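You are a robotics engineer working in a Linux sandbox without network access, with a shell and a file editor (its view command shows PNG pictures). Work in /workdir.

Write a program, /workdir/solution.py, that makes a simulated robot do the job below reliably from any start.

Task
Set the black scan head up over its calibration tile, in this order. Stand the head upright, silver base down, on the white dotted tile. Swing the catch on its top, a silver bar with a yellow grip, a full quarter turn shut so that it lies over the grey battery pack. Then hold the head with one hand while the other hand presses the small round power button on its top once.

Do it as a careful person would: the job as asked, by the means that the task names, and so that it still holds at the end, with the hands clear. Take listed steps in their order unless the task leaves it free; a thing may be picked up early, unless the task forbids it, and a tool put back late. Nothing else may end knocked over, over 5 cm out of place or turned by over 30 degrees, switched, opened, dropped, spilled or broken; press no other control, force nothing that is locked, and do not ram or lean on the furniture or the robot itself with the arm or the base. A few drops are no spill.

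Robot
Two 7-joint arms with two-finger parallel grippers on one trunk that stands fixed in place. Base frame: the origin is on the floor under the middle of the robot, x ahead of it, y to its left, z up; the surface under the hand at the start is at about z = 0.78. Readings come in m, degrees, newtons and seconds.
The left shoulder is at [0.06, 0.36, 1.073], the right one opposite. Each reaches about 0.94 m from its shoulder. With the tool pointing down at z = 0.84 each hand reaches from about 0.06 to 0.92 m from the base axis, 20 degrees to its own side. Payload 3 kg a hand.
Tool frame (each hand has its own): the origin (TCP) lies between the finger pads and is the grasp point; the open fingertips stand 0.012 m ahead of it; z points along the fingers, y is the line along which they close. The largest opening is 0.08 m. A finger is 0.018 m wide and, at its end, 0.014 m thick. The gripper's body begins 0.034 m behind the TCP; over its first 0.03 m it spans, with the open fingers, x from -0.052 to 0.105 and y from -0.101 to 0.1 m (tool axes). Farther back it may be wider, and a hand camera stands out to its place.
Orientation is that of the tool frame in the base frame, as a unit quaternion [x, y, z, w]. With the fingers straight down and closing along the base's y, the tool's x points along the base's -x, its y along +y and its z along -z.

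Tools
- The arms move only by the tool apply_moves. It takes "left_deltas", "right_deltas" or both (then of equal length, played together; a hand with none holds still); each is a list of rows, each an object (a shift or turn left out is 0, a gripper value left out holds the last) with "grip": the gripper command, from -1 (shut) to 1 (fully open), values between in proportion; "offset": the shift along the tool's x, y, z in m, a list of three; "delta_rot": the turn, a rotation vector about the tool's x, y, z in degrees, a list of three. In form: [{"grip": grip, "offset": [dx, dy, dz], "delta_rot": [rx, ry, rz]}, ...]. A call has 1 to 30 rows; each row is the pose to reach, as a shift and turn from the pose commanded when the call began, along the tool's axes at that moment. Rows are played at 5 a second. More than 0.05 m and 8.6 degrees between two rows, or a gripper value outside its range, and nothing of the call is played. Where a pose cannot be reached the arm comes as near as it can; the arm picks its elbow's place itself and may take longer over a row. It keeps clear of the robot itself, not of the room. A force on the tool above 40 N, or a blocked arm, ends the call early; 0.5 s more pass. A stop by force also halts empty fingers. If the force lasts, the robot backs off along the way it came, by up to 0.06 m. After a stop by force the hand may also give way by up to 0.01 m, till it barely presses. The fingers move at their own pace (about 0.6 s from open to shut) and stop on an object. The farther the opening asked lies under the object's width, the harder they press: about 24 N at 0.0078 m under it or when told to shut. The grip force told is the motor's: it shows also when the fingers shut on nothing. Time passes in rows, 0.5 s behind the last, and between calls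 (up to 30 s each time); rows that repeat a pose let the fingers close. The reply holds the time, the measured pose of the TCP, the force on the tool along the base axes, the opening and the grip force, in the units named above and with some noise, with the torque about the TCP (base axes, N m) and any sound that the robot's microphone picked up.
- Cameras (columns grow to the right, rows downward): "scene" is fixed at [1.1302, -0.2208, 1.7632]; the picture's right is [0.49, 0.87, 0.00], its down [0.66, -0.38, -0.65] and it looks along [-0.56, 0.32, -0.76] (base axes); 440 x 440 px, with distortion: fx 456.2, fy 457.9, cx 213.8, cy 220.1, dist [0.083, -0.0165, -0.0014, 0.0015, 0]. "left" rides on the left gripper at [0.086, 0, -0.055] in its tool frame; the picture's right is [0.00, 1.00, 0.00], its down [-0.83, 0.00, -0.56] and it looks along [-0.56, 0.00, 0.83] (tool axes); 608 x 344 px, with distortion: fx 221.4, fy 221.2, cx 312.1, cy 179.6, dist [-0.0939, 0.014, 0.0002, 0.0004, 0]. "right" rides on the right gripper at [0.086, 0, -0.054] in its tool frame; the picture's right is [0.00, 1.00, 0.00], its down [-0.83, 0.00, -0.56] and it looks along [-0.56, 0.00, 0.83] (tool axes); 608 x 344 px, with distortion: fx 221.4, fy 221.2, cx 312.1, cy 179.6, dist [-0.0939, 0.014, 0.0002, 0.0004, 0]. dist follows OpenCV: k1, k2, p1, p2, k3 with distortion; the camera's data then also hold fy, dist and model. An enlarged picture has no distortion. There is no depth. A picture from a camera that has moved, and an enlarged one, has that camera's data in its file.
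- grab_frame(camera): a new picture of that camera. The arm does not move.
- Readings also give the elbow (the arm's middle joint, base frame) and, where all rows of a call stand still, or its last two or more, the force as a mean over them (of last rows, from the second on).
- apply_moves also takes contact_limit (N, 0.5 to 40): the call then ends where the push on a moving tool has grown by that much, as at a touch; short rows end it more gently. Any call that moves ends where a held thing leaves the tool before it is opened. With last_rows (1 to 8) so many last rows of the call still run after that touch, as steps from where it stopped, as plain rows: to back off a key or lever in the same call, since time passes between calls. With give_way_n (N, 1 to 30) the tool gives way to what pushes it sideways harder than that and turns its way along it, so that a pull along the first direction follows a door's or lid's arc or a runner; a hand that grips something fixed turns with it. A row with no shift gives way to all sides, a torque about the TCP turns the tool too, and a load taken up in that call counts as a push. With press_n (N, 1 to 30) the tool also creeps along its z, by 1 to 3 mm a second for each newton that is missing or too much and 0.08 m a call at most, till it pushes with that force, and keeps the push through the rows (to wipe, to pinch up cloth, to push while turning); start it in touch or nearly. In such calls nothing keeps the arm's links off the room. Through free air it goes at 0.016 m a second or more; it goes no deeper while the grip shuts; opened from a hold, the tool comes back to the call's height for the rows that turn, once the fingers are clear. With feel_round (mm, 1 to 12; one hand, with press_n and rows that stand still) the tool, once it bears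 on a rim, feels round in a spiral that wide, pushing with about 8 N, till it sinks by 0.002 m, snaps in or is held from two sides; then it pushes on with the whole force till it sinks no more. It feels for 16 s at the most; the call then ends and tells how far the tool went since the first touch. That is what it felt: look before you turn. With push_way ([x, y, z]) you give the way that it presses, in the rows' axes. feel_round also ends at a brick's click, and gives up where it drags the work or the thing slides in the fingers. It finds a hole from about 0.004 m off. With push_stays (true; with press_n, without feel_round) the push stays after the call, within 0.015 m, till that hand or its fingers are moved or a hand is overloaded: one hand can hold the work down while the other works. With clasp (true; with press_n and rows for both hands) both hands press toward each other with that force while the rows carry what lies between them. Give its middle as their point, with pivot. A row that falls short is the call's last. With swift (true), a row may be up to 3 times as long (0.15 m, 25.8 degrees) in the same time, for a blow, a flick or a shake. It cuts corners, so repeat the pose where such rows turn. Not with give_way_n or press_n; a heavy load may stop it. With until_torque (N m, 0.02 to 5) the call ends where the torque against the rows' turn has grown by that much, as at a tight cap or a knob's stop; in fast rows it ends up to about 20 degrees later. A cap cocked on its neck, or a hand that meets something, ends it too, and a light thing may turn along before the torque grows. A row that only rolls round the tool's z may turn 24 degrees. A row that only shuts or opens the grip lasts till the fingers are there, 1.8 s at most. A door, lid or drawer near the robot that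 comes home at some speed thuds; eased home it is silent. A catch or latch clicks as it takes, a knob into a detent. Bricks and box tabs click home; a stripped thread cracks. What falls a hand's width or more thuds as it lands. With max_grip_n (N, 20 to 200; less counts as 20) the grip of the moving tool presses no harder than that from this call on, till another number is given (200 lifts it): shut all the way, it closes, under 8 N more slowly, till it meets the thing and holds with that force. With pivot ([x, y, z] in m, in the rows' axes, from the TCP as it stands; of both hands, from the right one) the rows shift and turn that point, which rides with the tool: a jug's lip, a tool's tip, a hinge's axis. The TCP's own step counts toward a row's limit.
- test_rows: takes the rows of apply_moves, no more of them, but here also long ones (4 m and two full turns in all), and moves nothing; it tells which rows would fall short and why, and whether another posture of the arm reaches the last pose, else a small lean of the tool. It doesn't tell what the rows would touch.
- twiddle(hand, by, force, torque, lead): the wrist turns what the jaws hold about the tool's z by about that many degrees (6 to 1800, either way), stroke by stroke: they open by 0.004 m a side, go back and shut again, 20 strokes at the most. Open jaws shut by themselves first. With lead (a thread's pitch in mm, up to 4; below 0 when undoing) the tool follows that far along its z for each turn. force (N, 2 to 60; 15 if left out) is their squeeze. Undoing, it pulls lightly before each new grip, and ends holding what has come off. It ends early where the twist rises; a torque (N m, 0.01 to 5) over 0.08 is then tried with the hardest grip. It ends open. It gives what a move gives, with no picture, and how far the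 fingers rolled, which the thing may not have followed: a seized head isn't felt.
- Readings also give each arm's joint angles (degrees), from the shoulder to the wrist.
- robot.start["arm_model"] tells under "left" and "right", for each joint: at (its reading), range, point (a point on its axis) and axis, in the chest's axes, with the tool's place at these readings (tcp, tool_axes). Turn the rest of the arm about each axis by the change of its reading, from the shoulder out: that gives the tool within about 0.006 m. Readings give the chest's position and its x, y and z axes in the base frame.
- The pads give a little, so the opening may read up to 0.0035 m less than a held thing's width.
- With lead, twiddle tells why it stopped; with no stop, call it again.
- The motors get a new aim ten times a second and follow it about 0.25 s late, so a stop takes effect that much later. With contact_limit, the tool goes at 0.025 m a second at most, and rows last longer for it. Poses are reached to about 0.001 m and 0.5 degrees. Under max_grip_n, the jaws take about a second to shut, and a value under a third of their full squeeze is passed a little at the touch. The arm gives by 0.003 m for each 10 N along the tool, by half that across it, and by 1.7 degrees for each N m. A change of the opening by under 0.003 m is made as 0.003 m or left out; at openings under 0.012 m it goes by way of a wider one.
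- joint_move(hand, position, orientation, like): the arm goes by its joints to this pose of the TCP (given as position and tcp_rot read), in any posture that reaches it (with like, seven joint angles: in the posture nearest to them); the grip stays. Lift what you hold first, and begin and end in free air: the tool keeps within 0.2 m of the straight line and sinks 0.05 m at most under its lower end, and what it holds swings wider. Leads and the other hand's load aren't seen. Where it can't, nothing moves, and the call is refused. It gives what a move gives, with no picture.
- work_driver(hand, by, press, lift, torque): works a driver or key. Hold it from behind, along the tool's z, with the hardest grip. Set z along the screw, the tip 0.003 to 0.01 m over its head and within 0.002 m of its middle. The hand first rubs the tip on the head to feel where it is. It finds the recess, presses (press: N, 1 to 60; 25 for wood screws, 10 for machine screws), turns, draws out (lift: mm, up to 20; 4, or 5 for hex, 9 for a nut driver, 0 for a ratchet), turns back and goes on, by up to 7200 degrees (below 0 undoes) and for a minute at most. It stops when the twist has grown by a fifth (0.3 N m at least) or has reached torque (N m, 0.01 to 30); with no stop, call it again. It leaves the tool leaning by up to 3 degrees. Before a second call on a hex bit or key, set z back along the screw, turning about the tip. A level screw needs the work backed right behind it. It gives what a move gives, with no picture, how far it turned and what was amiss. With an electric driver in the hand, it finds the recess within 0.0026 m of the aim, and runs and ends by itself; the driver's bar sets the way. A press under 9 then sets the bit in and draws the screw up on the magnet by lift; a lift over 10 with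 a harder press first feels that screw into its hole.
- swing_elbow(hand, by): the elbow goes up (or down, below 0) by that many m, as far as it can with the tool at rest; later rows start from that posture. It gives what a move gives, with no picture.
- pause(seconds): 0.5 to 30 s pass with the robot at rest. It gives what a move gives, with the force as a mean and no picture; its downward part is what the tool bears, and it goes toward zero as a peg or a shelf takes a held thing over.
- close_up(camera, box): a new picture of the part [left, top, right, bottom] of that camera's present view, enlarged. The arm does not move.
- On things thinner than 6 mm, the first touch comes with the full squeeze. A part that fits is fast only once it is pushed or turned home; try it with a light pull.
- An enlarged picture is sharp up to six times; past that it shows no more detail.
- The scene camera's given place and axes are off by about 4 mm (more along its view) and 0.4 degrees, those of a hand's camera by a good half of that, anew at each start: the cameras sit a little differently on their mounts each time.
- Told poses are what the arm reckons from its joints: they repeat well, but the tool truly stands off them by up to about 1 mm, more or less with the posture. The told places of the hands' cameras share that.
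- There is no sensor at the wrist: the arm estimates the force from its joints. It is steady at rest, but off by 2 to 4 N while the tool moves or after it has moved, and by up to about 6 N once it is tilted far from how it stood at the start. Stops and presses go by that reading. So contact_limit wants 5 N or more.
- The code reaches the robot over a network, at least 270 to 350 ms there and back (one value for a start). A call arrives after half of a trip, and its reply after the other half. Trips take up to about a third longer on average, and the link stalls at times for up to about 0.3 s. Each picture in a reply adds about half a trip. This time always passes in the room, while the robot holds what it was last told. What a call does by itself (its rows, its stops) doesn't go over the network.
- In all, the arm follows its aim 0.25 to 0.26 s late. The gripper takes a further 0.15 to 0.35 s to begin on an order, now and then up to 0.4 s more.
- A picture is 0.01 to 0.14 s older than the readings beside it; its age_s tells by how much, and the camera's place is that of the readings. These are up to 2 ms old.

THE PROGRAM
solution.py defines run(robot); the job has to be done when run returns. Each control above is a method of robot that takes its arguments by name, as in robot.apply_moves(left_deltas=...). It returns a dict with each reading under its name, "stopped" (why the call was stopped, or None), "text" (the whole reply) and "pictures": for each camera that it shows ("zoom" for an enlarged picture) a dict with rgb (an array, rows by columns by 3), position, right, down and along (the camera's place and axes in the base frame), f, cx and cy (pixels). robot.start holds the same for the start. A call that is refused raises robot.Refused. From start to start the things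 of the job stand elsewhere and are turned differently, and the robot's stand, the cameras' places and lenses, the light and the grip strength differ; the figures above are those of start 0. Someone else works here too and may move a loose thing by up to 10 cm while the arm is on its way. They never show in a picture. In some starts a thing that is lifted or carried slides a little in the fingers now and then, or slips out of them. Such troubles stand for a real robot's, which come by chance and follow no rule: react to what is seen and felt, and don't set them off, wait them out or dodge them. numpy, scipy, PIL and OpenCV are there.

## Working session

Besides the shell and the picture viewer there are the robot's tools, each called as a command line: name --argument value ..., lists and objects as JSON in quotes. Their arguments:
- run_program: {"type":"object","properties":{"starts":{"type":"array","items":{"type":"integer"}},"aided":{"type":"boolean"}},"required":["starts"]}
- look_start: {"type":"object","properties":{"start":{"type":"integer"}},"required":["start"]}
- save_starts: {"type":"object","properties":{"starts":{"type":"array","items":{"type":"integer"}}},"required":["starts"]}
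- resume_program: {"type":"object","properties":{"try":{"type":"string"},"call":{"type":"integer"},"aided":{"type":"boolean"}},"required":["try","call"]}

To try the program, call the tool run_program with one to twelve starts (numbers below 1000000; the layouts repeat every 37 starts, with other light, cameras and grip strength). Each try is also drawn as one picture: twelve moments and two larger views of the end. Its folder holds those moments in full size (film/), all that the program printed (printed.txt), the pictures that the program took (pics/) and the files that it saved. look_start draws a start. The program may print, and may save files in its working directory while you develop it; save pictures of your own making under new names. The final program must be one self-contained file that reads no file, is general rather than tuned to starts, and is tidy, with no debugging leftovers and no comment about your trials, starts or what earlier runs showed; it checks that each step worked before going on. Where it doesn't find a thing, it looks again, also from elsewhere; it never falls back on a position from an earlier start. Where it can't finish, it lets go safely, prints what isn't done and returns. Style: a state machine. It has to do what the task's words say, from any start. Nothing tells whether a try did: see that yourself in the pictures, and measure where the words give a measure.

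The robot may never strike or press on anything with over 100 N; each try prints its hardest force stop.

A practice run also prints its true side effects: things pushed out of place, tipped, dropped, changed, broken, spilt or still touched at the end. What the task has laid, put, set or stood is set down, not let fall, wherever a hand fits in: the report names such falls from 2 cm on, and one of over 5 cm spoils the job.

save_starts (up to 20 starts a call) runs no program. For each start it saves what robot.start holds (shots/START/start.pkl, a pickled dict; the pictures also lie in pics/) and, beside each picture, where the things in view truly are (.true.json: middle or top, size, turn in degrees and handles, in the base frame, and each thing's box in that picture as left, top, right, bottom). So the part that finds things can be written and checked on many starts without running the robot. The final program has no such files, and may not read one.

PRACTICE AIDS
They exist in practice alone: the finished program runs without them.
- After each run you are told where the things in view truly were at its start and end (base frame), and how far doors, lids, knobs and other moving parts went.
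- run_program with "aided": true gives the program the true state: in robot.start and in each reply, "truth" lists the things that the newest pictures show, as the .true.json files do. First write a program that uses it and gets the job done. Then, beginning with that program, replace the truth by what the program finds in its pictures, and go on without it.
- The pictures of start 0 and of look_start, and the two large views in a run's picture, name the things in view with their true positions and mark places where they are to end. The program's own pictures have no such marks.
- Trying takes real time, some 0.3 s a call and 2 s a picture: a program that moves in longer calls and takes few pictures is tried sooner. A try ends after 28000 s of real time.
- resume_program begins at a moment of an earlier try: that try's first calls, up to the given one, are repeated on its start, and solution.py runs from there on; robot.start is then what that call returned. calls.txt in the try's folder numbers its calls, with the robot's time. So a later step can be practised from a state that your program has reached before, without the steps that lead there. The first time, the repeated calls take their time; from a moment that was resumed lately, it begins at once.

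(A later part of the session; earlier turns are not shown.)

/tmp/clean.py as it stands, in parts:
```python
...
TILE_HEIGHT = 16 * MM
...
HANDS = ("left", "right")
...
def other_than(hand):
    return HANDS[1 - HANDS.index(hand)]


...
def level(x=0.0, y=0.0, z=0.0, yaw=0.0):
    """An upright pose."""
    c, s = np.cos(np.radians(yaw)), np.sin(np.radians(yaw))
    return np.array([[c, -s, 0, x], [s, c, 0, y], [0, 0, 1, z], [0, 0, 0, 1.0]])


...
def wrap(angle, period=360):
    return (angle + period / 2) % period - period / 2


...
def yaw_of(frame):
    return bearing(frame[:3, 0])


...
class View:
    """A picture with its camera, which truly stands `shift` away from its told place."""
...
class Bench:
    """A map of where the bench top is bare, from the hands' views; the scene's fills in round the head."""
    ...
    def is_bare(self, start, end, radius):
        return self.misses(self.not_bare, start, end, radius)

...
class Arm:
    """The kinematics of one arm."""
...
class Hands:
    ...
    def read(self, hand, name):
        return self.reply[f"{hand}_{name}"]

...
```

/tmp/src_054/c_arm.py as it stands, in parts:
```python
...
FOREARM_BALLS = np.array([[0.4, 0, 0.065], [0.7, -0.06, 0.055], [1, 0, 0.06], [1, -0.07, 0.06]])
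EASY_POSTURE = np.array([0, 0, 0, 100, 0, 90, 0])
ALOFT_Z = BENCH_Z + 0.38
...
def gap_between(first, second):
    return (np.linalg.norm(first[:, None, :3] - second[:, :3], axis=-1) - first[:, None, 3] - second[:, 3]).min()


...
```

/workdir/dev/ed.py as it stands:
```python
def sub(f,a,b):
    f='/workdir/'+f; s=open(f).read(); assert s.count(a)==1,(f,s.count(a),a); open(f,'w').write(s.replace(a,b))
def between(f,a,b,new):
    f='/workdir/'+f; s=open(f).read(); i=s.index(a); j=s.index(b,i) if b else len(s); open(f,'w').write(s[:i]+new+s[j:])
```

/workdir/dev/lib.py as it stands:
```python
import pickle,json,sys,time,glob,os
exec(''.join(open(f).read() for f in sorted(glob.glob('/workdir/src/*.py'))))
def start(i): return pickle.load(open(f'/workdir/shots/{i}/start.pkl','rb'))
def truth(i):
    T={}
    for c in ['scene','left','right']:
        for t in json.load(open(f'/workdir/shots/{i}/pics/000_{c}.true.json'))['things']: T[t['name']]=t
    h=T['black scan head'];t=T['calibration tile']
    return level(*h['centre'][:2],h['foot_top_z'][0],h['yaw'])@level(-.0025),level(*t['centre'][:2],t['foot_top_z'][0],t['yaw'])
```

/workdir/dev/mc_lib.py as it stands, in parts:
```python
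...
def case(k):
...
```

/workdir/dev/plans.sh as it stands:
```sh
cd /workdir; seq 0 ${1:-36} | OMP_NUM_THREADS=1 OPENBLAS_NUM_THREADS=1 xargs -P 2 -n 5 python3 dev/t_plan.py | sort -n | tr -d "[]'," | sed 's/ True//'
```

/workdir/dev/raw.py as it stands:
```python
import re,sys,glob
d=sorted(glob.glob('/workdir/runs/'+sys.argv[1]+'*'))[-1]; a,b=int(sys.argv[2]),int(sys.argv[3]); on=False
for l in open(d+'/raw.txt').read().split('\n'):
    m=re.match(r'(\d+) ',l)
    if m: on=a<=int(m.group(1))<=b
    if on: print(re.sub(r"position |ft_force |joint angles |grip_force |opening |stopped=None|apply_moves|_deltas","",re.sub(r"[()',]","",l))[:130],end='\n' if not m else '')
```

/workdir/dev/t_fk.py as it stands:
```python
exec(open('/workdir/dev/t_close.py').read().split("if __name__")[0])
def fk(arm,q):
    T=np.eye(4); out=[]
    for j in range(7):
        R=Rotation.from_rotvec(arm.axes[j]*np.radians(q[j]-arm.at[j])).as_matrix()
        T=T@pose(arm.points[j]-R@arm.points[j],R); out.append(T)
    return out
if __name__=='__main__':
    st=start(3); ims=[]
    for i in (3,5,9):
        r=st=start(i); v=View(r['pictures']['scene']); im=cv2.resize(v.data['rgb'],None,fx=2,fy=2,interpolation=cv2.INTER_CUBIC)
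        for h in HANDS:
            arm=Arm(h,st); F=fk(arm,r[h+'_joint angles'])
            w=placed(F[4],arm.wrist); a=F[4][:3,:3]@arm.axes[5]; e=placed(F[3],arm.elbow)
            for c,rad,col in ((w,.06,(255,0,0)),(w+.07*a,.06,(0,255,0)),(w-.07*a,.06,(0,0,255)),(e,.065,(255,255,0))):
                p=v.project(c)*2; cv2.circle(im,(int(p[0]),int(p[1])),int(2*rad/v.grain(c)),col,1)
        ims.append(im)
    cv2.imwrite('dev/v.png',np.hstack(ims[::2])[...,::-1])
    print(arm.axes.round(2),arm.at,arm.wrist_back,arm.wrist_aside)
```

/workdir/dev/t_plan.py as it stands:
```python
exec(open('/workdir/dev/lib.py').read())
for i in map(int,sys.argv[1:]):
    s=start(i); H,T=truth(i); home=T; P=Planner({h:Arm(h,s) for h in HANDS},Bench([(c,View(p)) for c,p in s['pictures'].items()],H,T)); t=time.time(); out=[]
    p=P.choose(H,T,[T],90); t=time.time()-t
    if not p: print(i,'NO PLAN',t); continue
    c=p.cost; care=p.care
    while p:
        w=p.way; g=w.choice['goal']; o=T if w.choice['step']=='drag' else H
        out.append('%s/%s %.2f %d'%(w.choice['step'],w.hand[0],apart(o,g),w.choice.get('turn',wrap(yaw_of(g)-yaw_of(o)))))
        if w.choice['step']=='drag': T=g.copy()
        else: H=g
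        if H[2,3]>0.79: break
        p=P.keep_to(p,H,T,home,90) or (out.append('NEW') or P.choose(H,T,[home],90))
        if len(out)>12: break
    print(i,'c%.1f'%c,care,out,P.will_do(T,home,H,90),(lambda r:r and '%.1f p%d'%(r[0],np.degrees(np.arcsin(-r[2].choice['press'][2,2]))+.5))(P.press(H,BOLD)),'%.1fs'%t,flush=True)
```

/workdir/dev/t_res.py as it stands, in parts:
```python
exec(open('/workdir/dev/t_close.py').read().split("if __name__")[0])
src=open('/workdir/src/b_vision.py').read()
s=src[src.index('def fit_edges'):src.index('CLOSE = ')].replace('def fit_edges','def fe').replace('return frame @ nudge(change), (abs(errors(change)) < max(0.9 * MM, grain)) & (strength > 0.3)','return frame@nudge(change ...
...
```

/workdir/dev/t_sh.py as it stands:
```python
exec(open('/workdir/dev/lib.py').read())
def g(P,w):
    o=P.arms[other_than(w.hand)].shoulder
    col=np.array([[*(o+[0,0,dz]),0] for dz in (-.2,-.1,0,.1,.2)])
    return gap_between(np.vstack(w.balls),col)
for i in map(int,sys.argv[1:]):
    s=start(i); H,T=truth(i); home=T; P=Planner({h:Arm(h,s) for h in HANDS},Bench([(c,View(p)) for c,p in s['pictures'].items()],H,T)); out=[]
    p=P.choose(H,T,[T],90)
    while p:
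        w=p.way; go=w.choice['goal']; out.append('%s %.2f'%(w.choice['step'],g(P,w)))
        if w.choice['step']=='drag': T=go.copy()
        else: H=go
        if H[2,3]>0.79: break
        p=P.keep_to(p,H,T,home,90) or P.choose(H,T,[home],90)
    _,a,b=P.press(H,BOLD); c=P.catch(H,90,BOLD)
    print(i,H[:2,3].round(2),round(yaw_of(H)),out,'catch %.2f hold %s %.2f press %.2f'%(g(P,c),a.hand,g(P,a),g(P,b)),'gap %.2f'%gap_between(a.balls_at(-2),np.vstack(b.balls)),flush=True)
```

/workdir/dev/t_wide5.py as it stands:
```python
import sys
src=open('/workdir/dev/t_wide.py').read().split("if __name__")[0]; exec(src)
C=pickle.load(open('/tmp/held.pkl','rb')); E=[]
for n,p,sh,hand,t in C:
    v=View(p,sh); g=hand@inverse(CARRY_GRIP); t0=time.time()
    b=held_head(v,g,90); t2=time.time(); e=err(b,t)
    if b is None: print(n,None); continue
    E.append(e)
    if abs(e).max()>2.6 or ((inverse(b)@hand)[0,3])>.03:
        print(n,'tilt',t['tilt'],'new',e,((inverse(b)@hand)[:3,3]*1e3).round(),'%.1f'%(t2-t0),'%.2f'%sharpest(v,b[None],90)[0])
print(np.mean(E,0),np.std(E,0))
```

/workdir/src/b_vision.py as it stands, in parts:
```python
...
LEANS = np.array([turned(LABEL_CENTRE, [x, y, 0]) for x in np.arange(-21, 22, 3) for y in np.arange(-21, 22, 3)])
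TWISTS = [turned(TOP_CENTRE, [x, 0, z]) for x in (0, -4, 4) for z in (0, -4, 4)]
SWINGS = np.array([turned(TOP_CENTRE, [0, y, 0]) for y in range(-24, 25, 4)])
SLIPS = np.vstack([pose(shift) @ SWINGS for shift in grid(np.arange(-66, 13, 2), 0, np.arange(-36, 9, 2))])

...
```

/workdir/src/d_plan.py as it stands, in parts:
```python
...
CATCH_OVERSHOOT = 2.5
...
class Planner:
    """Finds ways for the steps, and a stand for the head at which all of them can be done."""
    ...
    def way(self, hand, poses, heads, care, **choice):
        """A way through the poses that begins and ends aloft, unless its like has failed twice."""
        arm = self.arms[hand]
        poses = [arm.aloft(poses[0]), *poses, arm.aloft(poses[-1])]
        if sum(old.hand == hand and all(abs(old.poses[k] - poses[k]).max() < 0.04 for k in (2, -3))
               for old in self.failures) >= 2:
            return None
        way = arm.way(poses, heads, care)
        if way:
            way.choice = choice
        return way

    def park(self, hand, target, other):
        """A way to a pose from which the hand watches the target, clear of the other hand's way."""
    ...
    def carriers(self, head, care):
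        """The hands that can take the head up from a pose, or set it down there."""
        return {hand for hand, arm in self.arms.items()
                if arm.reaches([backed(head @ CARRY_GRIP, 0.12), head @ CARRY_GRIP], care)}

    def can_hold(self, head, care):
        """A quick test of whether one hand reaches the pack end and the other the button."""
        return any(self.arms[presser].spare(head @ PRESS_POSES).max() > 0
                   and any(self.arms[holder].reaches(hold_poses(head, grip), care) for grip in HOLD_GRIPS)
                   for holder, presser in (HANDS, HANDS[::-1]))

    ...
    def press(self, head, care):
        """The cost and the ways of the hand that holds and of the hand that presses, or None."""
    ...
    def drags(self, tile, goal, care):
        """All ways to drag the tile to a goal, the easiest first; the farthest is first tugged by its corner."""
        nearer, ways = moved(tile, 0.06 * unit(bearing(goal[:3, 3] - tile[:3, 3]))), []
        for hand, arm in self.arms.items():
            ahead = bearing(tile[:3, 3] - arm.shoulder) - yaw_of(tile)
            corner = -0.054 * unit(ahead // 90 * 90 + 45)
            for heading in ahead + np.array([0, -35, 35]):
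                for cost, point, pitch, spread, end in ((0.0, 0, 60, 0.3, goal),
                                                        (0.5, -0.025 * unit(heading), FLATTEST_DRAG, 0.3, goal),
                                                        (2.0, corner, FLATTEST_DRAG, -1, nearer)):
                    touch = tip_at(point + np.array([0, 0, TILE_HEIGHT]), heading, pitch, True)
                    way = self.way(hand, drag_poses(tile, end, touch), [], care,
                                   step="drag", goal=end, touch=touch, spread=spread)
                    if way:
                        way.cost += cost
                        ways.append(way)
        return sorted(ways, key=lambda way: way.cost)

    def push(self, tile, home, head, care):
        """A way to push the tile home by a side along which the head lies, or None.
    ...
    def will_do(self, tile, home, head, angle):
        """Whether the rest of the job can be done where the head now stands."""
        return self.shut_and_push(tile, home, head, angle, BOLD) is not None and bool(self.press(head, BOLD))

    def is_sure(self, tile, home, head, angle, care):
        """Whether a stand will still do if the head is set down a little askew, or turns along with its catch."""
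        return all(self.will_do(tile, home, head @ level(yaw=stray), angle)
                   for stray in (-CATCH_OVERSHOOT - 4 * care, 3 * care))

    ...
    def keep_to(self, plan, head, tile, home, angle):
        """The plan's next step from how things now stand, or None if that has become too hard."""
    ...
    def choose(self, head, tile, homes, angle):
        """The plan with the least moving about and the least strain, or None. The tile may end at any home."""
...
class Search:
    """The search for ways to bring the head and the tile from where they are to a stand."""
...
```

```bash
cd /workdir; python3 - <<'E'
exec(open('dev/ed.py').read())
sub('src/b_vision.py','for x in (0, -4, 4) for z in (0, -4, 4)]','for z in (0, -4, 4, -9, 9) for x in (0, -4, 4)]')
sub('src/b_vision.py','for y in range(-24, 25, 4)','for y in range(-28, 25, 4)')
sub('src/b_vision.py','np.arange(-66, 13, 2)','np.arange(-70, 13, 2)')
sub('src/c_arm.py','''EASY_POSTURE''' + ''' = np''','''# Balls round the column that carries a shoulder, as x, y, z from the shoulder and radius.
SHOULDER_BALLS = np.array([[0, 0, z, 0.13] for z in (-0.2, -0.1, 0, 0.1, 0.2)])
EASY_POSTURE = np''')
sub('src/d_plan.py','''        if way:
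            way.choice = choice
        return way
''','''        neighbour = SHOULDER_BALLS + [*self.arms[other_than(hand)].shoulder, 0]
        if way is None or gap_between(np.vstack(way.balls), neighbour) < 0.02 * care:
            return None
        way.choice = choice
        return way
''')
E
python3 dev/t_wide.py '055*' '056*' '057*' '058*'; python3 dev/t_wide5.py; sh dev/plans.sh
```

```text
181
055_start19 29 tilt 11 new [0.6 0.2 0.9 0.6] [ 53.  -1. 142.] 0.6 0.53
055_start9 30 tilt 13 new [-0.5 -0.1  0.5 -0.8] [ 56.  -0. 140.] 0.3 0.56
056_start19 27 tilt 11 new [1.  0.8 0.3 0.7] [ 54.  -1. 143.] 0.3 0.54
056_start19 31 tilt 0 new [1.  0.2 1.  0.6] [ 53.  -1. 143.] 0.3 0.48
056_start35 16 tilt 0 new [2.8 0.5 0.9 0.2] [ 10.  -0. 129.] 0.1 0.36
056_start8 31 tilt 18 new [0.7 0.8 0.8 0.1] [ 64.  -0. 136.] 0.3 0.54
056_start8 35 tilt 7 new [ 1.8 -0.2 -0.4  1.3] [ 65.  -0. 136.] 0.3 0.60
056_start9 28 tilt 13 new [ 0.  -0.1  0.6 -0.1] [ 57.  -0. 140.] 0.6 0.55
056_start9 32 tilt 1 new [-0.2 -0.4  0.9 -0. ] [ 58.  -0. 140.] 0.3 0.53
057_start10 29 tilt 2 new [-0.5  0.2  0.5  0.3] [ 57.  -0. 139.] 0.3 0.53
057_start10 33 tilt 8 new [0.2 0.3 0.5 0.1] [ 58.  -0. 140.] 0.3 0.53
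057_start19 27 tilt 0 new [0.6 0.5 0.6 0. ] [ 54.  -1. 140.] 0.8 0.50
057_start19 31 tilt 7 new [ 0.6  0.3  0.9 -0.4] [ 54.  -0. 140.] 0.3 0.52
057_start9 28 tilt 13 new [ 0.  -0.4  0.9  0.2] [ 52.  -0. 138.] 0.6 0.54
057_start9 32 tilt 22 new [ 0.2 -0.1  0.9 -0.7] [ 54.  -0. 139.] 0.4 0.53
058_start10 29 tilt 11 new [-0.1  0.2  0.4  0.3] [ 48.  -0. 140.] 0.3 0.51
058_start19 27 tilt 11 new [ 0.7  0.5  0.2 -0.1] [ 52.  -0. 143.] 0.3 0.51
058_start8 31 tilt 14 new [0.1 0.8 0.8 0.6] [ 56.  -0. 137.] 0.7 0.53
058_start9 28 tilt 22 new [ 1.  -0.9  0.4 -0.2] [ 70.   1. 123.] 1.5 0.51
058_start9 32 tilt 21 new [ 0.6 -1.5  0.1 -0.6] [ 71.   1. 123.] 0.9 0.55
[1.01436464 0.36464088 1.07071823 0.07790055] [0.67415858 0.64205171 0.53276516 0.45609199]
0 c4.3 1.0 drag/l 0.12 0 carry/l 0.41 4 1.0 p40 1.5s
1 c0.8 1.0 carry/l 0.29 118 0.5 p40 1.2s
2 c7.1 1.0 drag/l 0.06 0 drag/l 0.06 0 drag/l 0.06 0 carry/l 0.21 24 0.9 p30 2.6s
3 c8.7 0.25 drag/l 0.06 0 drag/l 0.06 0 drag/l 0.06 0 drag/l 0.06 0 NEW carry/l 0.12 0 drag/l 0.18 -9 carry/l 0.15 -248 1.3 p30 16.0s
4 c6.0 1.0 slide/l 0.19 60 drag/l 0.15 -20 carry/l 0.28 51 0.6 p30 4.3s
5 c8.6 1.0 carry/l 0.13 -30 drag/l 0.06 0 drag/l 0.06 0 drag/l 0.09 20 carry/l 0.25 13 0.8 p40 2.9s
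6 c4.1 1.0 drag/l 0.09 -10 carry/l 0.45 104 0.7 p40 1.0s
7 c1.0 1.0 carry/r 0.29 -18 0.5 p40 1.1s
8 c1.6 1.0 carry/l 0.21 56 1.0 p40 0.4s
9 c0.9 1.0 carry/l 0.27 56 0.5 p30 1.1s
10 c0.8 1.0 carry/l 0.22 19 0.5 p30 1.5s
11 c1.2 1.0 carry/r 0.28 20 0.5 p40 0.7s
12 c4.5 1.0 drag/l 0.12 -9 carry/l 0.25 127 0.5 p40 4.2s
13 c2.1 1.0 carry/r 0.06 60 carry/l 0.36 -106 0.5 p40 5.5s
14 c3.2 1.0 drag/l 0.03 0 carry/r 0.20 -5 0.6 p40 1.4s
15 c4.0 1.0 carry/r 0.12 -30 drag/l 0.03 0 carry/l 0.24 14 0.8 p40 6.4s
16 c5.1 1.0 drag/l 0.30 -20 carry/r 0.25 60 0.7 p30 3.1s
17 c2.6 1.0 drag/r 0.03 0 carry/l 0.29 81 0.8 p40 1.9s
18 c2.5 1.0 drag/l 0.03 0 carry/r 0.43 20 0.5 p40 5.0s
19 c0.9 1.0 carry/l 0.22 71 0.5 p40 1.2s
20 c7.9 1.0 slide/l 0.06 30 drag/r 0.06 0 drag/r 0.06 0 drag/r 0.06 0 carry/r 0.20 44 0.6 p40 8.9s
21 c5.4 1.0 drag/l 0.12 -19 carry/r 0.24 -22 0.5 p40 4.2s
22 c3.1 1.0 slide/l 0.19 0 carry/r 0.23 -30 0.5 p40 9.4s
23 c7.2 1.0 slide/r 0.13 -30 drag/l 0.15 -20 carry/r 0.18 -30 0.8 p30 4.5s
24 c2.7 1.0 drag/l 0.03 0 carry/l 0.28 150 0.7 p40 1.4s
25 c2.6 1.0 drag/l 0.03 0 carry/l 0.28 46 0.7 p40 1.3s
26 c6.5 1.0 carry/l 0.13 30 drag/l 0.30 10 carry/r 0.22 -245 0.8 p40 4.3s
27 c2.8 1.0 slide/r 0.13 30 carry/l 0.32 6 0.8 p40 3.5s
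28 c2.4 1.0 drag/l 0.03 0 carry/l 0.28 132 0.6 p40 3.1s
29 c5.2 1.0 drag/l 0.21 20 carry/l 0.53 212 0.9 p40 1.4s
30 c5.2 1.0 drag/l 0.27 -10 carry/r 0.21 1 1.0 p40 3.7s
31 c8.4 1.0 drag/l 0.06 0 NEW carry/l 0.30 90 drag/l 0.18 -20 carry/l 0.26 -70 1.6 p30 3.9s
32 c7.1 1.0 carry/r 0.08 60 drag/l 0.21 9 carry/l 0.45 60 0.9 p30 2.5s
33 c5.9 1.0 carry/r 0.13 -120 drag/l 0.15 0 carry/l 0.31 -32 0.7 p30 6.1s
34 c2.4 1.0 drag/l 0.03 0 carry/l 0.28 23 0.7 p40 2.0s
35 c0.9 1.0 carry/r 0.19 -25 0.6 p40 1.8s
36 c4.7 1.0 drag/r 0.09 -20 carry/l 0.23 82 0.6 p40 4.3s
```

```bash
cd /workdir; python3 dev/raw.py 058_start3 183 216 | cut -c1-170; cat > dev/t_l3.py <<'E'
exec(open('/workdir/dev/lib.py').read())
i=int(sys.argv[1]); s=start(i); H,T=truth(i); P=Planner({h:Arm(h,s) for h in HANDS},Bench([(c,View(p)) for c,p in s['pictures'].items()],H,T))
SHOULDER_BALLS[:,3]=-1
def g(w):
    o=P.arms[other_than(w.hand)].shoulder
    return gap_between(np.vstack(w.balls),np.array([[*(o+[0,0,dz]),0] for dz in (-.2,-.1,0,.1,.2)]))
for care in (1,.6):
  S=Search(P,H,T,care)
  for cost,spots in P.spots(T,T):
    for spot in spots:
        for turn in range(0,360,90):
            goal=spot@level(z=TILE_HEIGHT,yaw=turn+CATCH_OVERSHOOT)
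            if P.carriers(goal,care) and P.can_hold(goal,care):
                pu=P.push(spot,T,goal,care); pr=P.press(goal,care)
                if pr and abs(wrap(yaw_of(goal),180))<50: print(care,spot[:2,3].round(2),round(yaw_of(goal)),'bare',P.bench.is_bare(T,spot,.06),'push',bool(pu),'hold',pr[1].hand,'%.2f %.2f'%(g(pr[1]),g(pr[2])),'drags',len(P.drags(T,spot,care)),'sure',bool(pu) and P.is_sure(spot,T,goal,90,care),flush=True)
E
python3 dev/t_l3.py 3
```

```text
184  {left: 4}     [[0.5878 0.3564 1.1603] [-1.2 0.2 1.0] 0.08 0.0 [-7.7 15.1 9.0 83.2 -0.6 111.3 3.3]]
185 joint_move {hand: left}     [[0.3585 0.3862 1.4334] [0.0 0.3 0.0] 0.08 0.1 [-2.0 -30.4 -1.5 92.4 -0.9 118.1 -15.2]]
186 joint_move {hand: right}     [[0.3661 0.2609 1.1594] [2.0 -0.6 -1.2] 0.08 0.2 [58.3 16.3 17.1 93.1 -53.1 66.4 -86.9]]
188  {right: 5}     [[0.4112 0.3499 1.0217] [1.5 -0.5 -1.2] 0.08 0.0 [62.0 42.3 14.0 72.0 -59.7 63.9 -82.7]]
190  {right: 4}     [[0.4106 0.3493 0.9389] [0.3 0.2 -0.9] 0.08 0.0 [73.4 49.8 1.7 76.6 -84.2 65.5 -57.9]]
192  {right: 1}     [[0.4138 0.3494 0.9366] [-0.3 -0.1 0.0] 0.08 0.2 [73.2 50.5 1.7 75.7 -83.8 65.7 -58.2]]
193  {right: 2 contact_limit: 8}     [[0.4571 0.3504 0.9204] [0.7 0.4 -0.1] 0.08 0.2 [70.5 55.0 0.6 70.2 -84.5 62.5 -59.7]]
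194  {right: 2}     [[0.4568 0.3507 0.9206] [0.7 0.2 0.1] 0.074 38.9 [70.5 54.9 0.6 70.3 -84.5 62.5 -59.7]]
195 joint_move {hand: left}     [[0.5953 0.4157 1.1609] [-0.5 0.5 2.0] 0.08 0.1 [-32.0 18.7 15.3 85.2 30.7 112.4 48.2]]
197  {left: 4}     [[0.5942 0.415 1.0136] [-0.5 0.2 2.2] 0.0 27.0 [-30.0 23.8 13.7 98.5 28.2 96.3 39.1]]
198  {left: 5}     [[0.5728 0.3747 0.9692] [0.2 1.0 3.1] 0.0 26.8 [-27.9 21.8 14.6 108.6 30.1 87.6 37.3]]
199  {left: 16 contact_limit: 10} stopped=stopped in row 15 left hand: the force on the tool changed by as much as was asked; the     [[0.5732 0.3748 0.9535] [-1.1 -0.2 4
    heard: click
200  {left: 11}     [[0.5724 0.3774 1.1589] [-0.9 0.2 0.8] 0.0 26.9 [-28.9 11.9 13.8 94.8 33.4 108.9 47.8]]
201  {left: 2}     [[0.5727 0.3775 1.1589] [-1.2 0.1 0.7] 0.08 0.0 [-28.9 12.1 13.8 94.5 33.1 109.1 47.6]]
202 joint_move {hand: left}     [[0.3588 0.386 1.4326] [-0.1 -0.2 1.1] 0.08 0.2 [-1.4 -30.5 -1.9 92.7 -1.1 117.7 -15.0]]
203  {right: 2}     [[0.4569 0.3505 0.9206] [1.0 -0.2 -0.2] 0.08 0.0 [70.5 54.9 0.5 70.3 -84.5 62.4 -59.7]]
204  {right: 8}     [[0.4118 0.349 1.0213] [0.2 -0.5 -1.6] 0.08 0.0 [62.2 41.8 13.3 73.1 -59.7 62.6 -82.6]]
206  {right: 5}     [[0.4079 0.2632 1.1607] [1.8 -0.9 -1.5] 0.08 0.0 [66.6 18.6 7.4 96.5 -79.8 67.2 -70.5]]
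207 joint_move {hand: right}     [[0.4192 -0.3602 1.2933] [-2.5 0.7 -2.1] 0.08 0.1 [-4.8 -34.5 -4.8 120.8 17.8 93.5 -89.7]]
208 joint_move {hand: left}     [[0.5178 0.2209 1.1597] [-0.3 -0.5 -0.3] 0.08 0.0 [113.3 53.0 -108.6 115.2 16.5 84.1 83.6]]
210  {left: 15}     [[0.518 0.2615 0.8279] [-1.7 -1.0 0.3] 0.06 0.0 [96.7 60.9 -69.4 133.5 39.1 46.6 87.2]]
211  {left: 1 contact_limit: 8}     [[0.5174 0.2616 0.7983] [-0.9 0.2 1.1] 0.06 0.1 [94.0 62.4 -65.1 132.4 41.1 44.1 87.7]]
212  {left: 30}     [[0.5211 0.4959 0.7993] [-0.8 -5.5 -0.1] 0.06 0.1 [65.1 57.3 -59.9 139.3 47.5 21.0 59.2]]
213  {left: 30}     [[0.5231 0.734 0.7991] [-0.6 -5.0 0.0] 0.06 0.1 [22.9 55.9 -50.4 123.6 47.5 9.8 33.4]]
214  {left: 14}     [[0.5253 0.8285 0.7999] [-1.8 -7.2 -0.1] 0.06 0.1 [7.8 58.7 -47.5 111.9 45.0 11.3 28.0]]
215  {left: 18}     [[0.5245 0.7601 1.1615] [-1.4 0.1 -1.1] 0.06 0.0 [48.7 42.8 -99.2 114.3 25.7 49.2 32.7]]

1 [0.52 0.38] 1 bare True push True hold right 0.09 0.81 drags 8 sure True
1 [0.61 0.39] 11 bare True push False hold right 0.18 0.85 drags 8 sure False
1 [0.52 0.35] 1 bare True push True hold right 0.09 0.78 drags 8 sure True
1 [0.42 0.36] 172 bare True push True hold left 0.71 0.08 drags 5 sure True
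1 [0.42 0.36] -9 bare True push True hold right 0.01 0.64 drags 5 sure False
1 [0.61 0.36] 11 bare True push False hold right 0.22 0.84 drags 8 sure False
1 [0.52 0.32] 1 bare True push True hold right 0.12 0.80 drags 8 sure True
1 [0.42 0.33] 172 bare True push True hold left 0.69 0.10 drags 5 sure True
1 [0.42 0.33] -9 bare True push True hold right 0.01 0.62 drags 5 sure True
1 [0.62 0.33] 11 bare False push False hold right 0.23 0.82 drags 8 sure False
1 [0.52 0.29] 1 bare True push False hold right 0.13 0.77 drags 7 sure False
1 [0.41 0.31] 172 bare True push True hold left 0.67 0.12 drags 5 sure True
1 [0.41 0.31] -9 bare True push True hold right -0.00 0.60 drags 5 sure True
1 [0.62 0.3 ] 11 bare False push False hold right 0.25 0.80 drags 8 sure False
1 [0.31 0.33] 162 bare False push False hold left 0.59 0.02 drags 3 sure False
1 [0.31 0.33] -19 bare False push False hold right -0.05 0.63 drags 3 sure False
1 [0.52 0.26] 1 bare True push False hold right 0.14 0.77 drags 7 sure False
1 [0.41 0.28] 172 bare True push False hold left 0.66 0.01 drags 5 sure False
1 [0.41 0.28] -9 bare True push False hold right 0.04 0.74 drags 5 sure False
1 [0.63 0.27] 11 bare False push False hold right 0.26 0.80 drags 8 sure False
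1 [0.3  0.31] 162 bare False push False hold left 0.57 0.02 drags 3 sure False
1 [0.3  0.31] -19 bare False push False hold right -0.04 0.61 drags 3 sure False
1 [0.52 0.23] 1 bare False push False hold right 0.16 0.74 drags 8 sure False
1 [0.4  0.25] 172 bare True push False hold left 0.64 0.03 drags 6 sure False
1 [0.4  0.25] -9 bare True push False hold right 0.04 0.72 drags 6 sure False
1 [0.63 0.24] 11 bare False push False hold right 0.29 0.81 drags 8 sure False
1 [0.29 0.28] 162 bare False push False hold left 0.56 0.03 drags 3 sure False
1 [0.29 0.28] -19 bare False push False hold right -0.04 0.65 drags 3 sure False
1 [0.51 0.2 ] 1 bare False push True hold right 0.18 0.73 drags 8 sure True
1 [0.4  0.22] 172 bare True push False hold left 0.62 0.06 drags 7 sure False
1 [0.4  0.22] -9 bare True push False hold right 0.06 0.69 drags 7 sure False
1 [0.63 0.21] 11 bare False push False hold right 0.31 0.79 drags 8 sure False
1 [0.28 0.25] 162 bare False push False hold left 0.55 0.04 drags 3 sure False
1 [0.28 0.25] -19 bare False push False hold right -0.02 0.62 drags 3 sure False
1 [0.51 0.17] 1 bare False push True hold right 0.20 0.72 drags 8 sure True
1 [0.39 0.19] 172 bare False push False hold left 0.60 0.09 drags 7 sure False
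1 [0.39 0.19] -9 bare False push False hold right 0.08 0.67 drags 7 sure False
1 [0.64 0.18] 11 bare False push False hold right 0.32 0.75 drags 8 sure False
1 [0.27 0.22] 162 bare False push False hold left 0.51 0.03 drags 3 sure False
1 [0.27 0.22] -19 bare False push False hold right 0.01 0.55 drags 3 sure False
1 [0.28 0.52] -31 bare False push False hold left 0.73 0.14 drags 3 sure False
1 [0.21 0.58] 48 bare False push False hold right -0.03 0.87 drags 4 sure False
1 [0.2  0.59] 45 bare False push False hold right -0.03 0.87 drags 3 sure False
1 [0.19 0.55] 48 bare False push False hold right -0.04 0.87 drags 3 sure False
1 [0.18 0.57] 45 bare False push False hold right -0.03 0.85 drags 3 sure False
1 [0.17 0.53] 48 bare False push False hold right -0.02 0.83 drags 3 sure False
1 [0.15 0.55] 45 bare False push False hold right -0.02 0.86 drags 3 sure False
1 [0.15 0.51] -132 bare False push False hold left 0.77 -0.02 drags 3 sure False
1 [0.15 0.51] 48 bare False push False hold right -0.02 0.82 drags 3 sure False
1 [0.13 0.53] 45 bare False push False hold right -0.02 0.83 drags 3 sure False
1 [0.12 0.49] -132 bare False push False hold left 0.76 -0.01 drags 3 sure False
1 [0.12 0.49] -42 bare False push False hold left 0.66 0.03 drags 3 sure False
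1 [0.11 0.51] -134 bare False push False hold left 0.76 -0.02 drags 3 sure False
1 [0.1  0.47] -132 bare False push False hold left 0.73 -0.01 drags 3 sure False
1 [0.1  0.47] -42 bare False push False hold left 0.64 0.05 drags 3 sure False
1 [0.09 0.48] -134 bare False push False hold left 0.75 -0.01 drags 3 sure False
1 [0.09 0.48] -45 bare False push False hold left 0.67 0.03 drags 3 sure False
1 [0.08 0.45] -132 bare False push False hold left 0.71 -0.00 drags 3 sure False
1 [0.08 0.45] -42 bare False push False hold left 0.63 0.03 drags 3 sure False
1 [0.07 0.46] -134 bare False push False hold left 0.71 -0.00 drags 3 sure False
1 [0.07 0.46] -45 bare False push False hold left 0.65 0.01 drags 3 sure False
1 [0.06 0.43] -132 bare False push False hold left 0.70 0.00 drags 3 sure False
1 [0.06 0.43] -42 bare False push False hold left 0.61 0.03 drags 3 sure False
1 [0.04 0.44] -134 bare False push False hold left 0.76 0.03 drags 3 sure False
1 [0.04 0.44] -45 bare False push False hold left 0.64 0.01 drags 3 sure False
1 [0.15 0.32] 150 bare False push False hold left 0.48 0.02 drags 3 sure False
1 [0.04 0.41] -132 bare False push False hold left 0.73 0.02 drags 3 sure False
1 [0.04 0.41] -42 bare False push False hold left 0.61 0.04 drags 3 sure False
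1 [0.02 0.42] -134 bare False push False hold left 0.69 0.06 drags 3 sure False
1 [0.02 0.42] -45 bare False push False hold left 0.63 0.00 drags 3 sure False
1 [0.13 0.29] 150 bare False push False hold left 0.45 0.05 drags 3 sure False
1 [0.02 0.38] -132 bare False push False hold left 0.76 0.07 drags 3 sure False
1 [0.02 0.38] -42 bare False push False hold left 0.58 0.03 drags 3 sure False
1 [0.  0.4] -134 bare False push False hold left 0.77 0.09 drags 3 sure False
1 [0.  0.4] -45 bare False push False hold left 0.62 0.01 drags 3 sure False
0.6 [0.45 0.51] 172 bare True push True hold left 0.77 0.13 drags 7 sure False
0.6 [0.39 0.53] 162 bare True push False hold left 0.74 0.02 drags 4 sure False
0.6 [0.45 0.48] 172 bare True push True hold left 0.76 0.14 drags 7 sure True
0.6 [0.38 0.5 ] 162 bare True push False hold left 0.73 0.02 drags 3 sure False
0.6 [0.52 0.38] 1 bare True push True hold right 0.09 0.81 drags 8 sure True
0.6 [0.61 0.39] 11 bare True push False hold right 0.18 0.85 drags 8 sure False
0.6 [0.52 0.35] 1 bare True push True hold right 0.09 0.78 drags 8 sure True
0.6 [0.42 0.36] 172 bare True push True hold left 0.70 0.08 drags 5 sure True
0.6 [0.42 0.36] -9 bare True push True hold right 0.01 0.64 drags 5 sure True
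0.6 [0.61 0.36] 11 bare True push False hold right 0.22 0.84 drags 8 sure False
0.6 [0.52 0.32] 1 bare True push True hold right 0.12 0.77 drags 8 sure True
0.6 [0.42 0.33] 172 bare True push True hold left 0.69 0.10 drags 6 sure True
0.6 [0.42 0.33] -9 bare True push True hold right 0.01 0.62 drags 6 sure True
0.6 [0.62 0.33] 11 bare False push False hold right 0.23 0.82 drags 8 sure False
0.6 [0.32 0.36] 162 bare False push False hold left 0.62 -0.01 drags 3 sure False
0.6 [0.52 0.29] 1 bare True push False hold right 0.13 0.77 drags 8 sure False
0.6 [0.41 0.31] 172 bare True push True hold left 0.67 0.12 drags 6 sure True
0.6 [0.41 0.31] -9 bare True push True hold right -0.00 0.60 drags 6 sure True
0.6 [0.62 0.3 ] 11 bare False push False hold right 0.25 0.82 drags 8 sure False
0.6 [0.31 0.33] 162 bare False push False hold left 0.59 0.02 drags 3 sure False
0.6 [0.31 0.33] -19 bare False push False hold right -0.05 0.63 drags 3 sure False
0.6 [0.52 0.26] 1 bare True push False hold right 0.16 0.76 drags 7 sure False
0.6 [0.41 0.28] 172 bare True push True hold left 0.66 0.01 drags 6 sure True
0.6 [0.41 0.28] -9 bare True push True hold right 0.04 0.74 drags 6 sure True
0.6 [0.63 0.27] 11 bare False push False hold right 0.26 0.80 drags 8 sure False
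0.6 [0.3  0.31] 162 bare False push False hold left 0.57 0.02 drags 3 sure False
0.6 [0.3  0.31] -19 bare False push False hold right -0.04 0.61 drags 3 sure False
0.6 [0.52 0.23] 1 bare False push False hold right 0.16 0.74 drags 8 sure False
0.6 [0.4  0.25] 172 bare True push False hold left 0.64 0.03 drags 7 sure False
0.6 [0.4  0.25] -9 bare True push False hold right 0.04 0.72 drags 7 sure False
0.6 [0.63 0.24] 11 bare False push False hold right 0.29 0.81 drags 8 sure False
0.6 [0.29 0.28] 162 bare False push False hold left 0.55 0.03 drags 3 sure False
0.6 [0.29 0.28] -19 bare False push False hold right -0.04 0.65 drags 3 sure False
0.6 [0.51 0.2 ] 1 bare False push True hold right 0.18 0.73 drags 8 sure True
0.6 [0.4  0.22] 172 bare True push False hold left 0.62 0.06 drags 7 sure False
0.6 [0.4  0.22] -9 bare True push False hold right 0.06 0.69 drags 7 sure False
0.6 [0.63 0.21] 11 bare False push False hold right 0.31 0.79 drags 8 sure False
0.6 [0.28 0.25] 162 bare False push False hold left 0.54 0.04 drags 3 sure False
0.6 [0.28 0.25] -19 bare False push False hold right -0.02 0.62 drags 3 sure False
0.6 [0.51 0.17] 1 bare False push True hold right 0.20 0.72 drags 8 sure True
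0.6 [0.39 0.19] 172 bare False push False hold left 0.60 0.09 drags 8 sure False
0.6 [0.39 0.19] -9 bare False push False hold right 0.08 0.67 drags 8 sure False
0.6 [0.64 0.18] 11 bare False push False hold right 0.32 0.75 drags 8 sure False
0.6 [0.27 0.22] 162 bare False push False hold left 0.53 0.06 drags 3 sure False
0.6 [0.27 0.22] -19 bare False push False hold right 0.01 0.55 drags 3 sure False
0.6 [0.23 0.6 ] 48 bare False push False hold right -0.04 0.88 drags 5 sure False
0.6 [0.28 0.52] -31 bare False push False hold left 0.63 0.14 drags 3 sure False
0.6 [0.21 0.58] 48 bare False push False hold right -0.03 0.87 drags 4 sure False
0.6 [0.2  0.59] 45 bare False push False hold right -0.03 0.87 drags 3 sure False
0.6 [0.27 0.49] -31 bare False push False hold left 0.71 0.17 drags 3 sure False
0.6 [0.19 0.55] 48 bare False push False hold right -0.04 0.87 drags 4 sure False
0.6 [0.18 0.57] 45 bare False push False hold right -0.03 0.85 drags 3 sure False
0.6 [0.17 0.53] 48 bare False push False hold right -0.02 0.83 drags 4 sure False
0.6 [0.15 0.55] 45 bare False push False hold right -0.02 0.84 drags 3 sure False
0.6 [0.15 0.55] 136 bare False push False hold right 0.09 0.78 drags 3 sure False
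0.6 [0.15 0.51] -132 bare False push False hold left 0.77 -0.01 drags 3 sure False
0.6 [0.15 0.51] 48 bare False push False hold right -0.02 0.83 drags 3 sure False
0.6 [0.13 0.53] 45 bare False push False hold right -0.02 0.83 drags 3 sure False
0.6 [0.12 0.49] -132 bare False push False hold left 0.75 -0.01 drags 3 sure False
0.6 [0.12 0.49] -42 bare False push False hold left 0.66 0.03 drags 3 sure False
0.6 [0.11 0.51] -134 bare False push False hold left 0.78 -0.02 drags 3 sure False
0.6 [0.11 0.51] 45 bare False push False hold right -0.01 0.82 drags 3 sure False
0.6 [0.1  0.47] -132 bare False push False hold left 0.73 -0.01 drags 3 sure False
0.6 [0.1  0.47] -42 bare False push False hold left 0.65 0.05 drags 3 sure False
0.6 [0.09 0.48] -134 bare False push False hold left 0.77 -0.01 drags 3 sure False
0.6 [0.09 0.48] -45 bare False push False hold left 0.67 0.03 drags 3 sure False
0.6 [0.08 0.45] -132 bare False push False hold left 0.71 -0.00 drags 3 sure False
0.6 [0.08 0.45] -42 bare False push False hold left 0.63 0.03 drags 3 sure False
0.6 [0.07 0.46] -134 bare False push False hold left 0.71 -0.00 drags 3 sure False
0.6 [0.07 0.46] -45 bare False push False hold left 0.65 0.01 drags 3 sure False
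0.6 [0.06 0.43] -132 bare False push False hold left 0.68 0.00 drags 3 sure False
0.6 [0.06 0.43] -42 bare False push False hold left 0.61 0.03 drags 3 sure False
0.6 [0.04 0.44] -134 bare False push False hold left 0.75 0.03 drags 3 sure False
0.6 [0.04 0.44] -45 bare False push False hold left 0.63 0.01 drags 3 sure False
0.6 [0.15 0.32] 150 bare False push False hold left 0.48 0.02 drags 3 sure False
0.6 [0.04 0.41] -132 bare False push False hold left 0.66 0.02 drags 3 sure False
0.6 [0.04 0.41] -42 bare False push False hold left 0.61 0.04 drags 3 sure False
0.6 [0.02 0.42] -134 bare False push False hold left 0.68 0.06 drags 3 sure False
0.6 [0.02 0.42] -45 bare False push False hold left 0.63 0.00 drags 3 sure False
0.6 [0.13 0.29] 150 bare False push False hold left 0.45 0.05 drags 3 sure False
0.6 [0.02 0.38] -132 bare False push False hold left 0.76 0.04 drags 3 sure False
0.6 [0.02 0.38] -42 bare False push False hold left 0.58 0.03 drags 3 sure False
0.6 [0.  0.4] -134 bare False push False hold left 0.74 0.09 drags 3 sure False
0.6 [0.  0.4] -45 bare False push False hold left 0.61 0.01 drags 3 sure False
```

```bash
cd /workdir; python3 - <<'E'
exec(open('dev/ed.py').read())
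sub('src/c_arm.py','[0, 0, z, 0.13]','[0, 0, z, 0.075]')
sub('src/d_plan.py','neighbour) < 0.02 * care','neighbour) < 0.01 * care')
E
python3 dev/t_plan.py 3 31 29 4 20 | tr -d "[]',"; python3 dev/t_sh.py 3; cat dev/t_mc.py | head -40
```

```text
3 c8.9 1.0 carry/l 0.06 0 drag/l 0.06 0 drag/l 0.06 0 drag/l 0.06 0 drag/l 0.06 0 drag/l 0.06 0 drag/l 0.06 0 NEW carry/l 0.38 30 drag/l 0.18 0 carry/l 0.24 -88 True 0.7 p40 5.7s
31 c8.4 1.0 drag/l 0.06 0 NEW carry/l 0.30 90 drag/l 0.18 -20 carry/l 0.26 -70 True 1.6 p30 4.4s
29 c5.2 1.0 drag/l 0.21 20 carry/l 0.53 212 True 0.9 p40 1.7s
4 c6.0 1.0 slide/l 0.19 60 drag/l 0.15 -20 carry/l 0.28 51 True 0.6 p30 4.6s
20 c7.9 1.0 slide/l 0.06 30 drag/r 0.06 0 drag/r 0.06 0 drag/r 0.06 0 carry/r 0.20 44 True 0.6 p40 9.9s
3 [0.52 0.35] 1 ['carry 0.65', 'drag 0.80', 'drag 0.67', 'drag 0.61', 'drag 0.77', 'drag 0.63', 'drag 0.56', 'carry 0.63', 'drag 0.61', 'carry 0.72'] catch 0.66 hold right 0.09 press 0.78 gap 0.08
exec(open('/workdir/dev/mc_lib.py').read())
for k in map(int,sys.argv[1:]):
    P,H,T=case(k); i=k%37; home=T; t=time.time(); out=[]
    d='H %.2f %.2f %.0f T %.2f %.2f %.0f'%(*H[:2,3],yaw_of(H),*T[:2,3],yaw_of(T))
    p=P.choose(H,T,T,90); t=time.time()-t
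    if not p: print(k,i,'NO PLAN',d,'%.0fs'%t,flush=True); continue
    c=p.cost; care=p.care
    for _ in range(8):
        w=p.way; g=w.choice['goal']
        out.append('%s/%s'%(w.choice['step'],w.hand[0]))
        if w.choice['step']=='drag': T=g.copy()
        else: H=g
        if H[2,3]>0.79: break
        p=P.keep_to(p,H,T) or P.choose(H,T,home,90)
        if not p: out.append('LOST'); break
    print(k,i,'c%.1f'%c,care,out,P.will_do(T,home,H,90),'%.0fs'%t,d if care<1 else '',flush=True)
```

```bash
cd /workdir; cp src/d_plan.py /tmp/d_plan_pre.py; python3 - <<'E'
exec(open('dev/ed.py').read())
sub('src/d_plan.py','''        return sorted(ways, key=lambda way: way.cost)

    def push''','''        return sorted([way for way in ways if way.choice["goal"] is goal] or ways, key=lambda way: way.cost)

    def push''')
E
sh dev/plans.sh
```

```text
0 c4.3 1.0 drag/l 0.12 0 carry/l 0.41 4 1.0 p40 1.7s
1 c0.8 1.0 carry/l 0.29 118 0.5 p40 1.4s
2 c6.1 1.0 carry/l 0.08 -30 drag/l 0.18 10 carry/l 0.29 64 1.0 p30 3.3s
3 c7.2 1.0 carry/l 0.32 30 drag/l 0.54 0 carry/l 0.20 -88 0.7 p40 6.4s
4 c6.0 1.0 slide/l 0.19 60 drag/l 0.15 -20 carry/l 0.28 51 0.6 p30 5.2s
5 c8.6 1.0 carry/l 0.13 -30 NEW drag/l 0.06 0 NEW drag/l 0.18 10 carry/l 0.27 3 0.7 p30 3.3s
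6 c4.1 1.0 drag/l 0.09 -10 carry/l 0.45 104 0.7 p40 1.3s
7 c1.0 1.0 carry/r 0.29 -18 0.5 p40 1.4s
8 c1.6 1.0 carry/l 0.21 56 1.0 p40 0.6s
9 c0.9 1.0 carry/l 0.27 56 0.5 p30 1.4s
10 c0.8 1.0 carry/l 0.22 19 0.5 p30 1.8s
11 c1.2 1.0 carry/r 0.28 20 0.5 p40 1.0s
12 c4.5 1.0 drag/l 0.12 -9 carry/l 0.25 127 0.5 p40 5.5s
13 c2.1 1.0 carry/r 0.06 60 carry/l 0.36 -106 0.5 p40 6.6s
14 c3.2 1.0 drag/l 0.03 0 carry/r 0.20 -5 0.6 p40 1.7s
15 c4.0 1.0 carry/r 0.12 -30 drag/l 0.03 0 carry/l 0.24 14 0.8 p40 8.1s
16 c5.1 1.0 drag/l 0.30 -20 carry/r 0.25 60 0.7 p30 3.7s
17 c2.6 1.0 drag/r 0.03 0 carry/l 0.29 81 0.8 p40 2.1s
18 c2.5 1.0 drag/l 0.03 0 carry/r 0.43 20 0.5 p40 5.6s
19 c0.9 1.0 carry/l 0.22 71 0.5 p40 1.4s
20 c7.9 1.0 slide/l 0.06 30 NEW drag/r 0.06 0 NEW drag/r 0.15 10 carry/r 0.20 -125 0.8 p40 10.2s
21 c5.4 1.0 drag/l 0.12 -19 carry/r 0.24 -22 0.5 p40 5.0s
22 c3.1 1.0 slide/l 0.19 0 carry/r 0.23 -30 0.5 p40 10.3s
23 c7.2 1.0 slide/l 0.22 0 drag/l 0.15 -20 carry/r 0.26 119 0.6 p40 7.7s
24 c2.7 1.0 drag/l 0.03 0 carry/l 0.28 150 0.7 p40 1.9s
25 c2.6 1.0 drag/l 0.03 0 carry/l 0.28 46 0.7 p40 1.5s
26 c6.0 1.0 carry/l 0.12 0 drag/l 0.30 10 carry/r 0.23 -35 0.6 p30 5.4s
27 c2.8 1.0 slide/r 0.13 30 carry/l 0.32 6 0.8 p40 4.0s
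28 c2.4 1.0 drag/l 0.03 0 carry/l 0.28 132 0.6 p40 3.4s
29 c5.2 1.0 drag/l 0.21 20 carry/l 0.53 212 0.9 p40 1.6s
30 c5.2 1.0 drag/l 0.27 -10 carry/r 0.21 1 1.0 p40 4.1s
31 c7.9 1.0 carry/l 0.30 90 drag/l 0.24 -20 carry/l 0.26 -70 1.6 p30 4.3s
32 c7.1 1.0 carry/r 0.08 60 drag/l 0.21 9 carry/l 0.45 60 0.9 p30 3.0s
33 c5.9 1.0 carry/r 0.13 -120 drag/l 0.15 0 carry/l 0.31 -32 0.7 p30 8.7s
34 c2.4 1.0 drag/l 0.03 0 carry/l 0.28 23 0.7 p40 2.9s
35 c0.9 1.0 carry/r 0.19 -25 0.6 p40 2.4s
36 c4.7 1.0 drag/r 0.09 -20 carry/l 0.23 82 0.6 p40 6.0s
```

```bash
cd /workdir; cat dev/mc_lib.py; cat dev/t_mn.py; nproc
```

```text
exec(open('/workdir/dev/lib.py').read())
def case(k):
    i=k%37; rng=np.random.default_rng(k)
    s=start(i); H0,T0=truth(i); A={h:Arm(h,s) for h in HANDS}; B=Bench([(c,View(p)) for c,p in s['pictures'].items()],H0,T0)
    near=lambda F:min(np.linalg.norm(F[:2,3]-a.shoulder[:2]) for a in A.values())
    gap=lambda F:gaps_to_line(B.not_bare,F,F).min()
    while True:
        H=moved(H0,[*rng.uniform(-.04,.04,2),0])@level(yaw=rng.uniform(0,360)); T=moved(T0,[*rng.uniform(-.04,.04,2),0])@level(yaw=rng.uniform(0,360))
        if near(H)<=.9 and near(T)<=.925 and apart(H,T)>.175 and gap(H)>min(.09,gap(H0)-.005) and gap(T)>min(.08,gap(T0)-.005): return Planner(A,B),H,T
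exec(open('/workdir/dev/t_fk.py').read().split("if __name__=='__main__':\n    st")[0])
np.set_printoptions(precision=1,suppress=True,linewidth=200)
arm=Arm('left',start(3))
def tcp(q): return fk(arm,q)[6]@inverse(arm.to_rest)
def jac(q):
    F=fk(arm,q); p=tcp(q)[:3,3]
    return np.array([np.r_[np.cross(F[j][:3,:3]@arm.axes[j],p-placed(F[j],arm.points[j])),F[j][:3,:3]@arm.axes[j]] for j in range(7)]).T
def follow(q,goal):
    q=np.array(q,float)
    for s in in_steps(tcp(q),[goal],0.005,1):
        for _ in range(2):
            T=tcp(q); e=np.r_[s[:3,3]-T[:3,3],Rotation.from_matrix(s[:3,:3]@T[:3,:3].T).as_rotvec()]
            q+=np.degrees(np.linalg.pinv(jac(q))@e)
    return q
print(arm.range.T)
seqs=[[[-0.3,-2.0,-43.3,114.8,-28.4,46.4,-123.4],[-8.4,20.4,-39.8,114.3,-13.9,26.9,-128.7],[-21.7,48.3,-28.5,104.7,-5.1,9.2,-128.3],[25.3,38.0,-49.4,138.5,-6.3,3.3,-103.8],[60.1,34.9,-57.7,147.0,-4.0,13.5,-84.7],[120.1,29.9,-115.0,144.9,-3.9,46.6,-91.1]],
[[112.5,58.7,-113.6,122.4,20.0,80.5,74.3],[95.7,62.0,-70.1,139.4,44.6,41.5,78.2],[56.6,58.1,-58.1,137.9,55.0,16.9,46.2],[14.8,59.4,-49.7,115.9,53.7,11.5,22.9],[47.3,46.3,-99.5,114.2,31.2,49.9,28.0]]]
for S in seqs:
    q=S[0]
    for b in S[1:]:
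        q=follow(q,tcp(b)); print(q,b)
    w=arm.way([tcp(b) for b in S],[],1.0); 
    if w:
      for k,b in enumerate(S):
        F=fk(arm,b); print('  planned wrist - actual',(w.balls_at(k)[-2,:3]-placed(F[4],arm.wrist))*1e3,(w.balls_at(k)[-1,:3]-placed(F[4],arm.wrist)+.07*F[4][:3,:3]@arm.axes[5])*1e3)
      q=w.posture
      for k,b in enumerate(S):
        q=follow(q,tcp(b)); F=fk(arm,q); print('  planned - minnorm',(w.balls_at(k)[-1,:3]-placed(F[4],arm.wrist)+.07*F[4][:3,:3]@arm.axes[5])*1e3)
2
```

```bash
cd /workdir; cat > dev/t_mc.py <<'E'
exec(open('/workdir/dev/mc_lib.py').read())
if os.environ.get('OLD'): exec(open('/tmp/d_plan_pre.py').read())
for k in map(int,sys.argv[1:]):
    P,H,T=case(k); i=k%37; home=T; t=time.time(); out=[]
    p=P.choose(H,T,[T],90); t=time.time()-t
    if not p: print(k,i,'NOPLAN',flush=True); continue
    care=p.care
    for _ in range(14):
        w=p.way; g=w.choice['goal']
        out.append(w.choice['step'][0])
        if w.choice['step']=='drag': T=g.copy()
        else: H=g
        if H[2,3]>0.79: break
        p=P.keep_to(p,H,T,home,90) or P.choose(H,T,[home],90)
        if not p: out.append('LOST'); break
        care=min(care,p.care)
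    print(k,i,care,''.join(out),P.will_do(T,home,H,90),flush=True)
E
export OMP_NUM_THREADS=1 OPENBLAS_NUM_THREADS=1
(python3 dev/t_mc.py $(seq 1000 1147) > /tmp/mc_new.txt &  OLD=1 python3 dev/t_mc.py $(seq 1000 1147) > /tmp/mc_old.txt; wait); paste /tmp/mc_old.txt /tmp/mc_new.txt | awk -F'\t' '$1!=$2'; grep -c "NOPLAN\|LOST\|False" /tmp/mc_old.txt /tmp/mc_new.txt
```

```text
Still running in the background as job /tmp/bash_jobs.1000/c6c510b06911 (pid 13191).
```

```bash
wc -l /tmp/mc_old.txt /tmp/mc_new.txt
```

```text
 137 /tmp/mc_old.txt
 136 /tmp/mc_new.txt
 273 total
```

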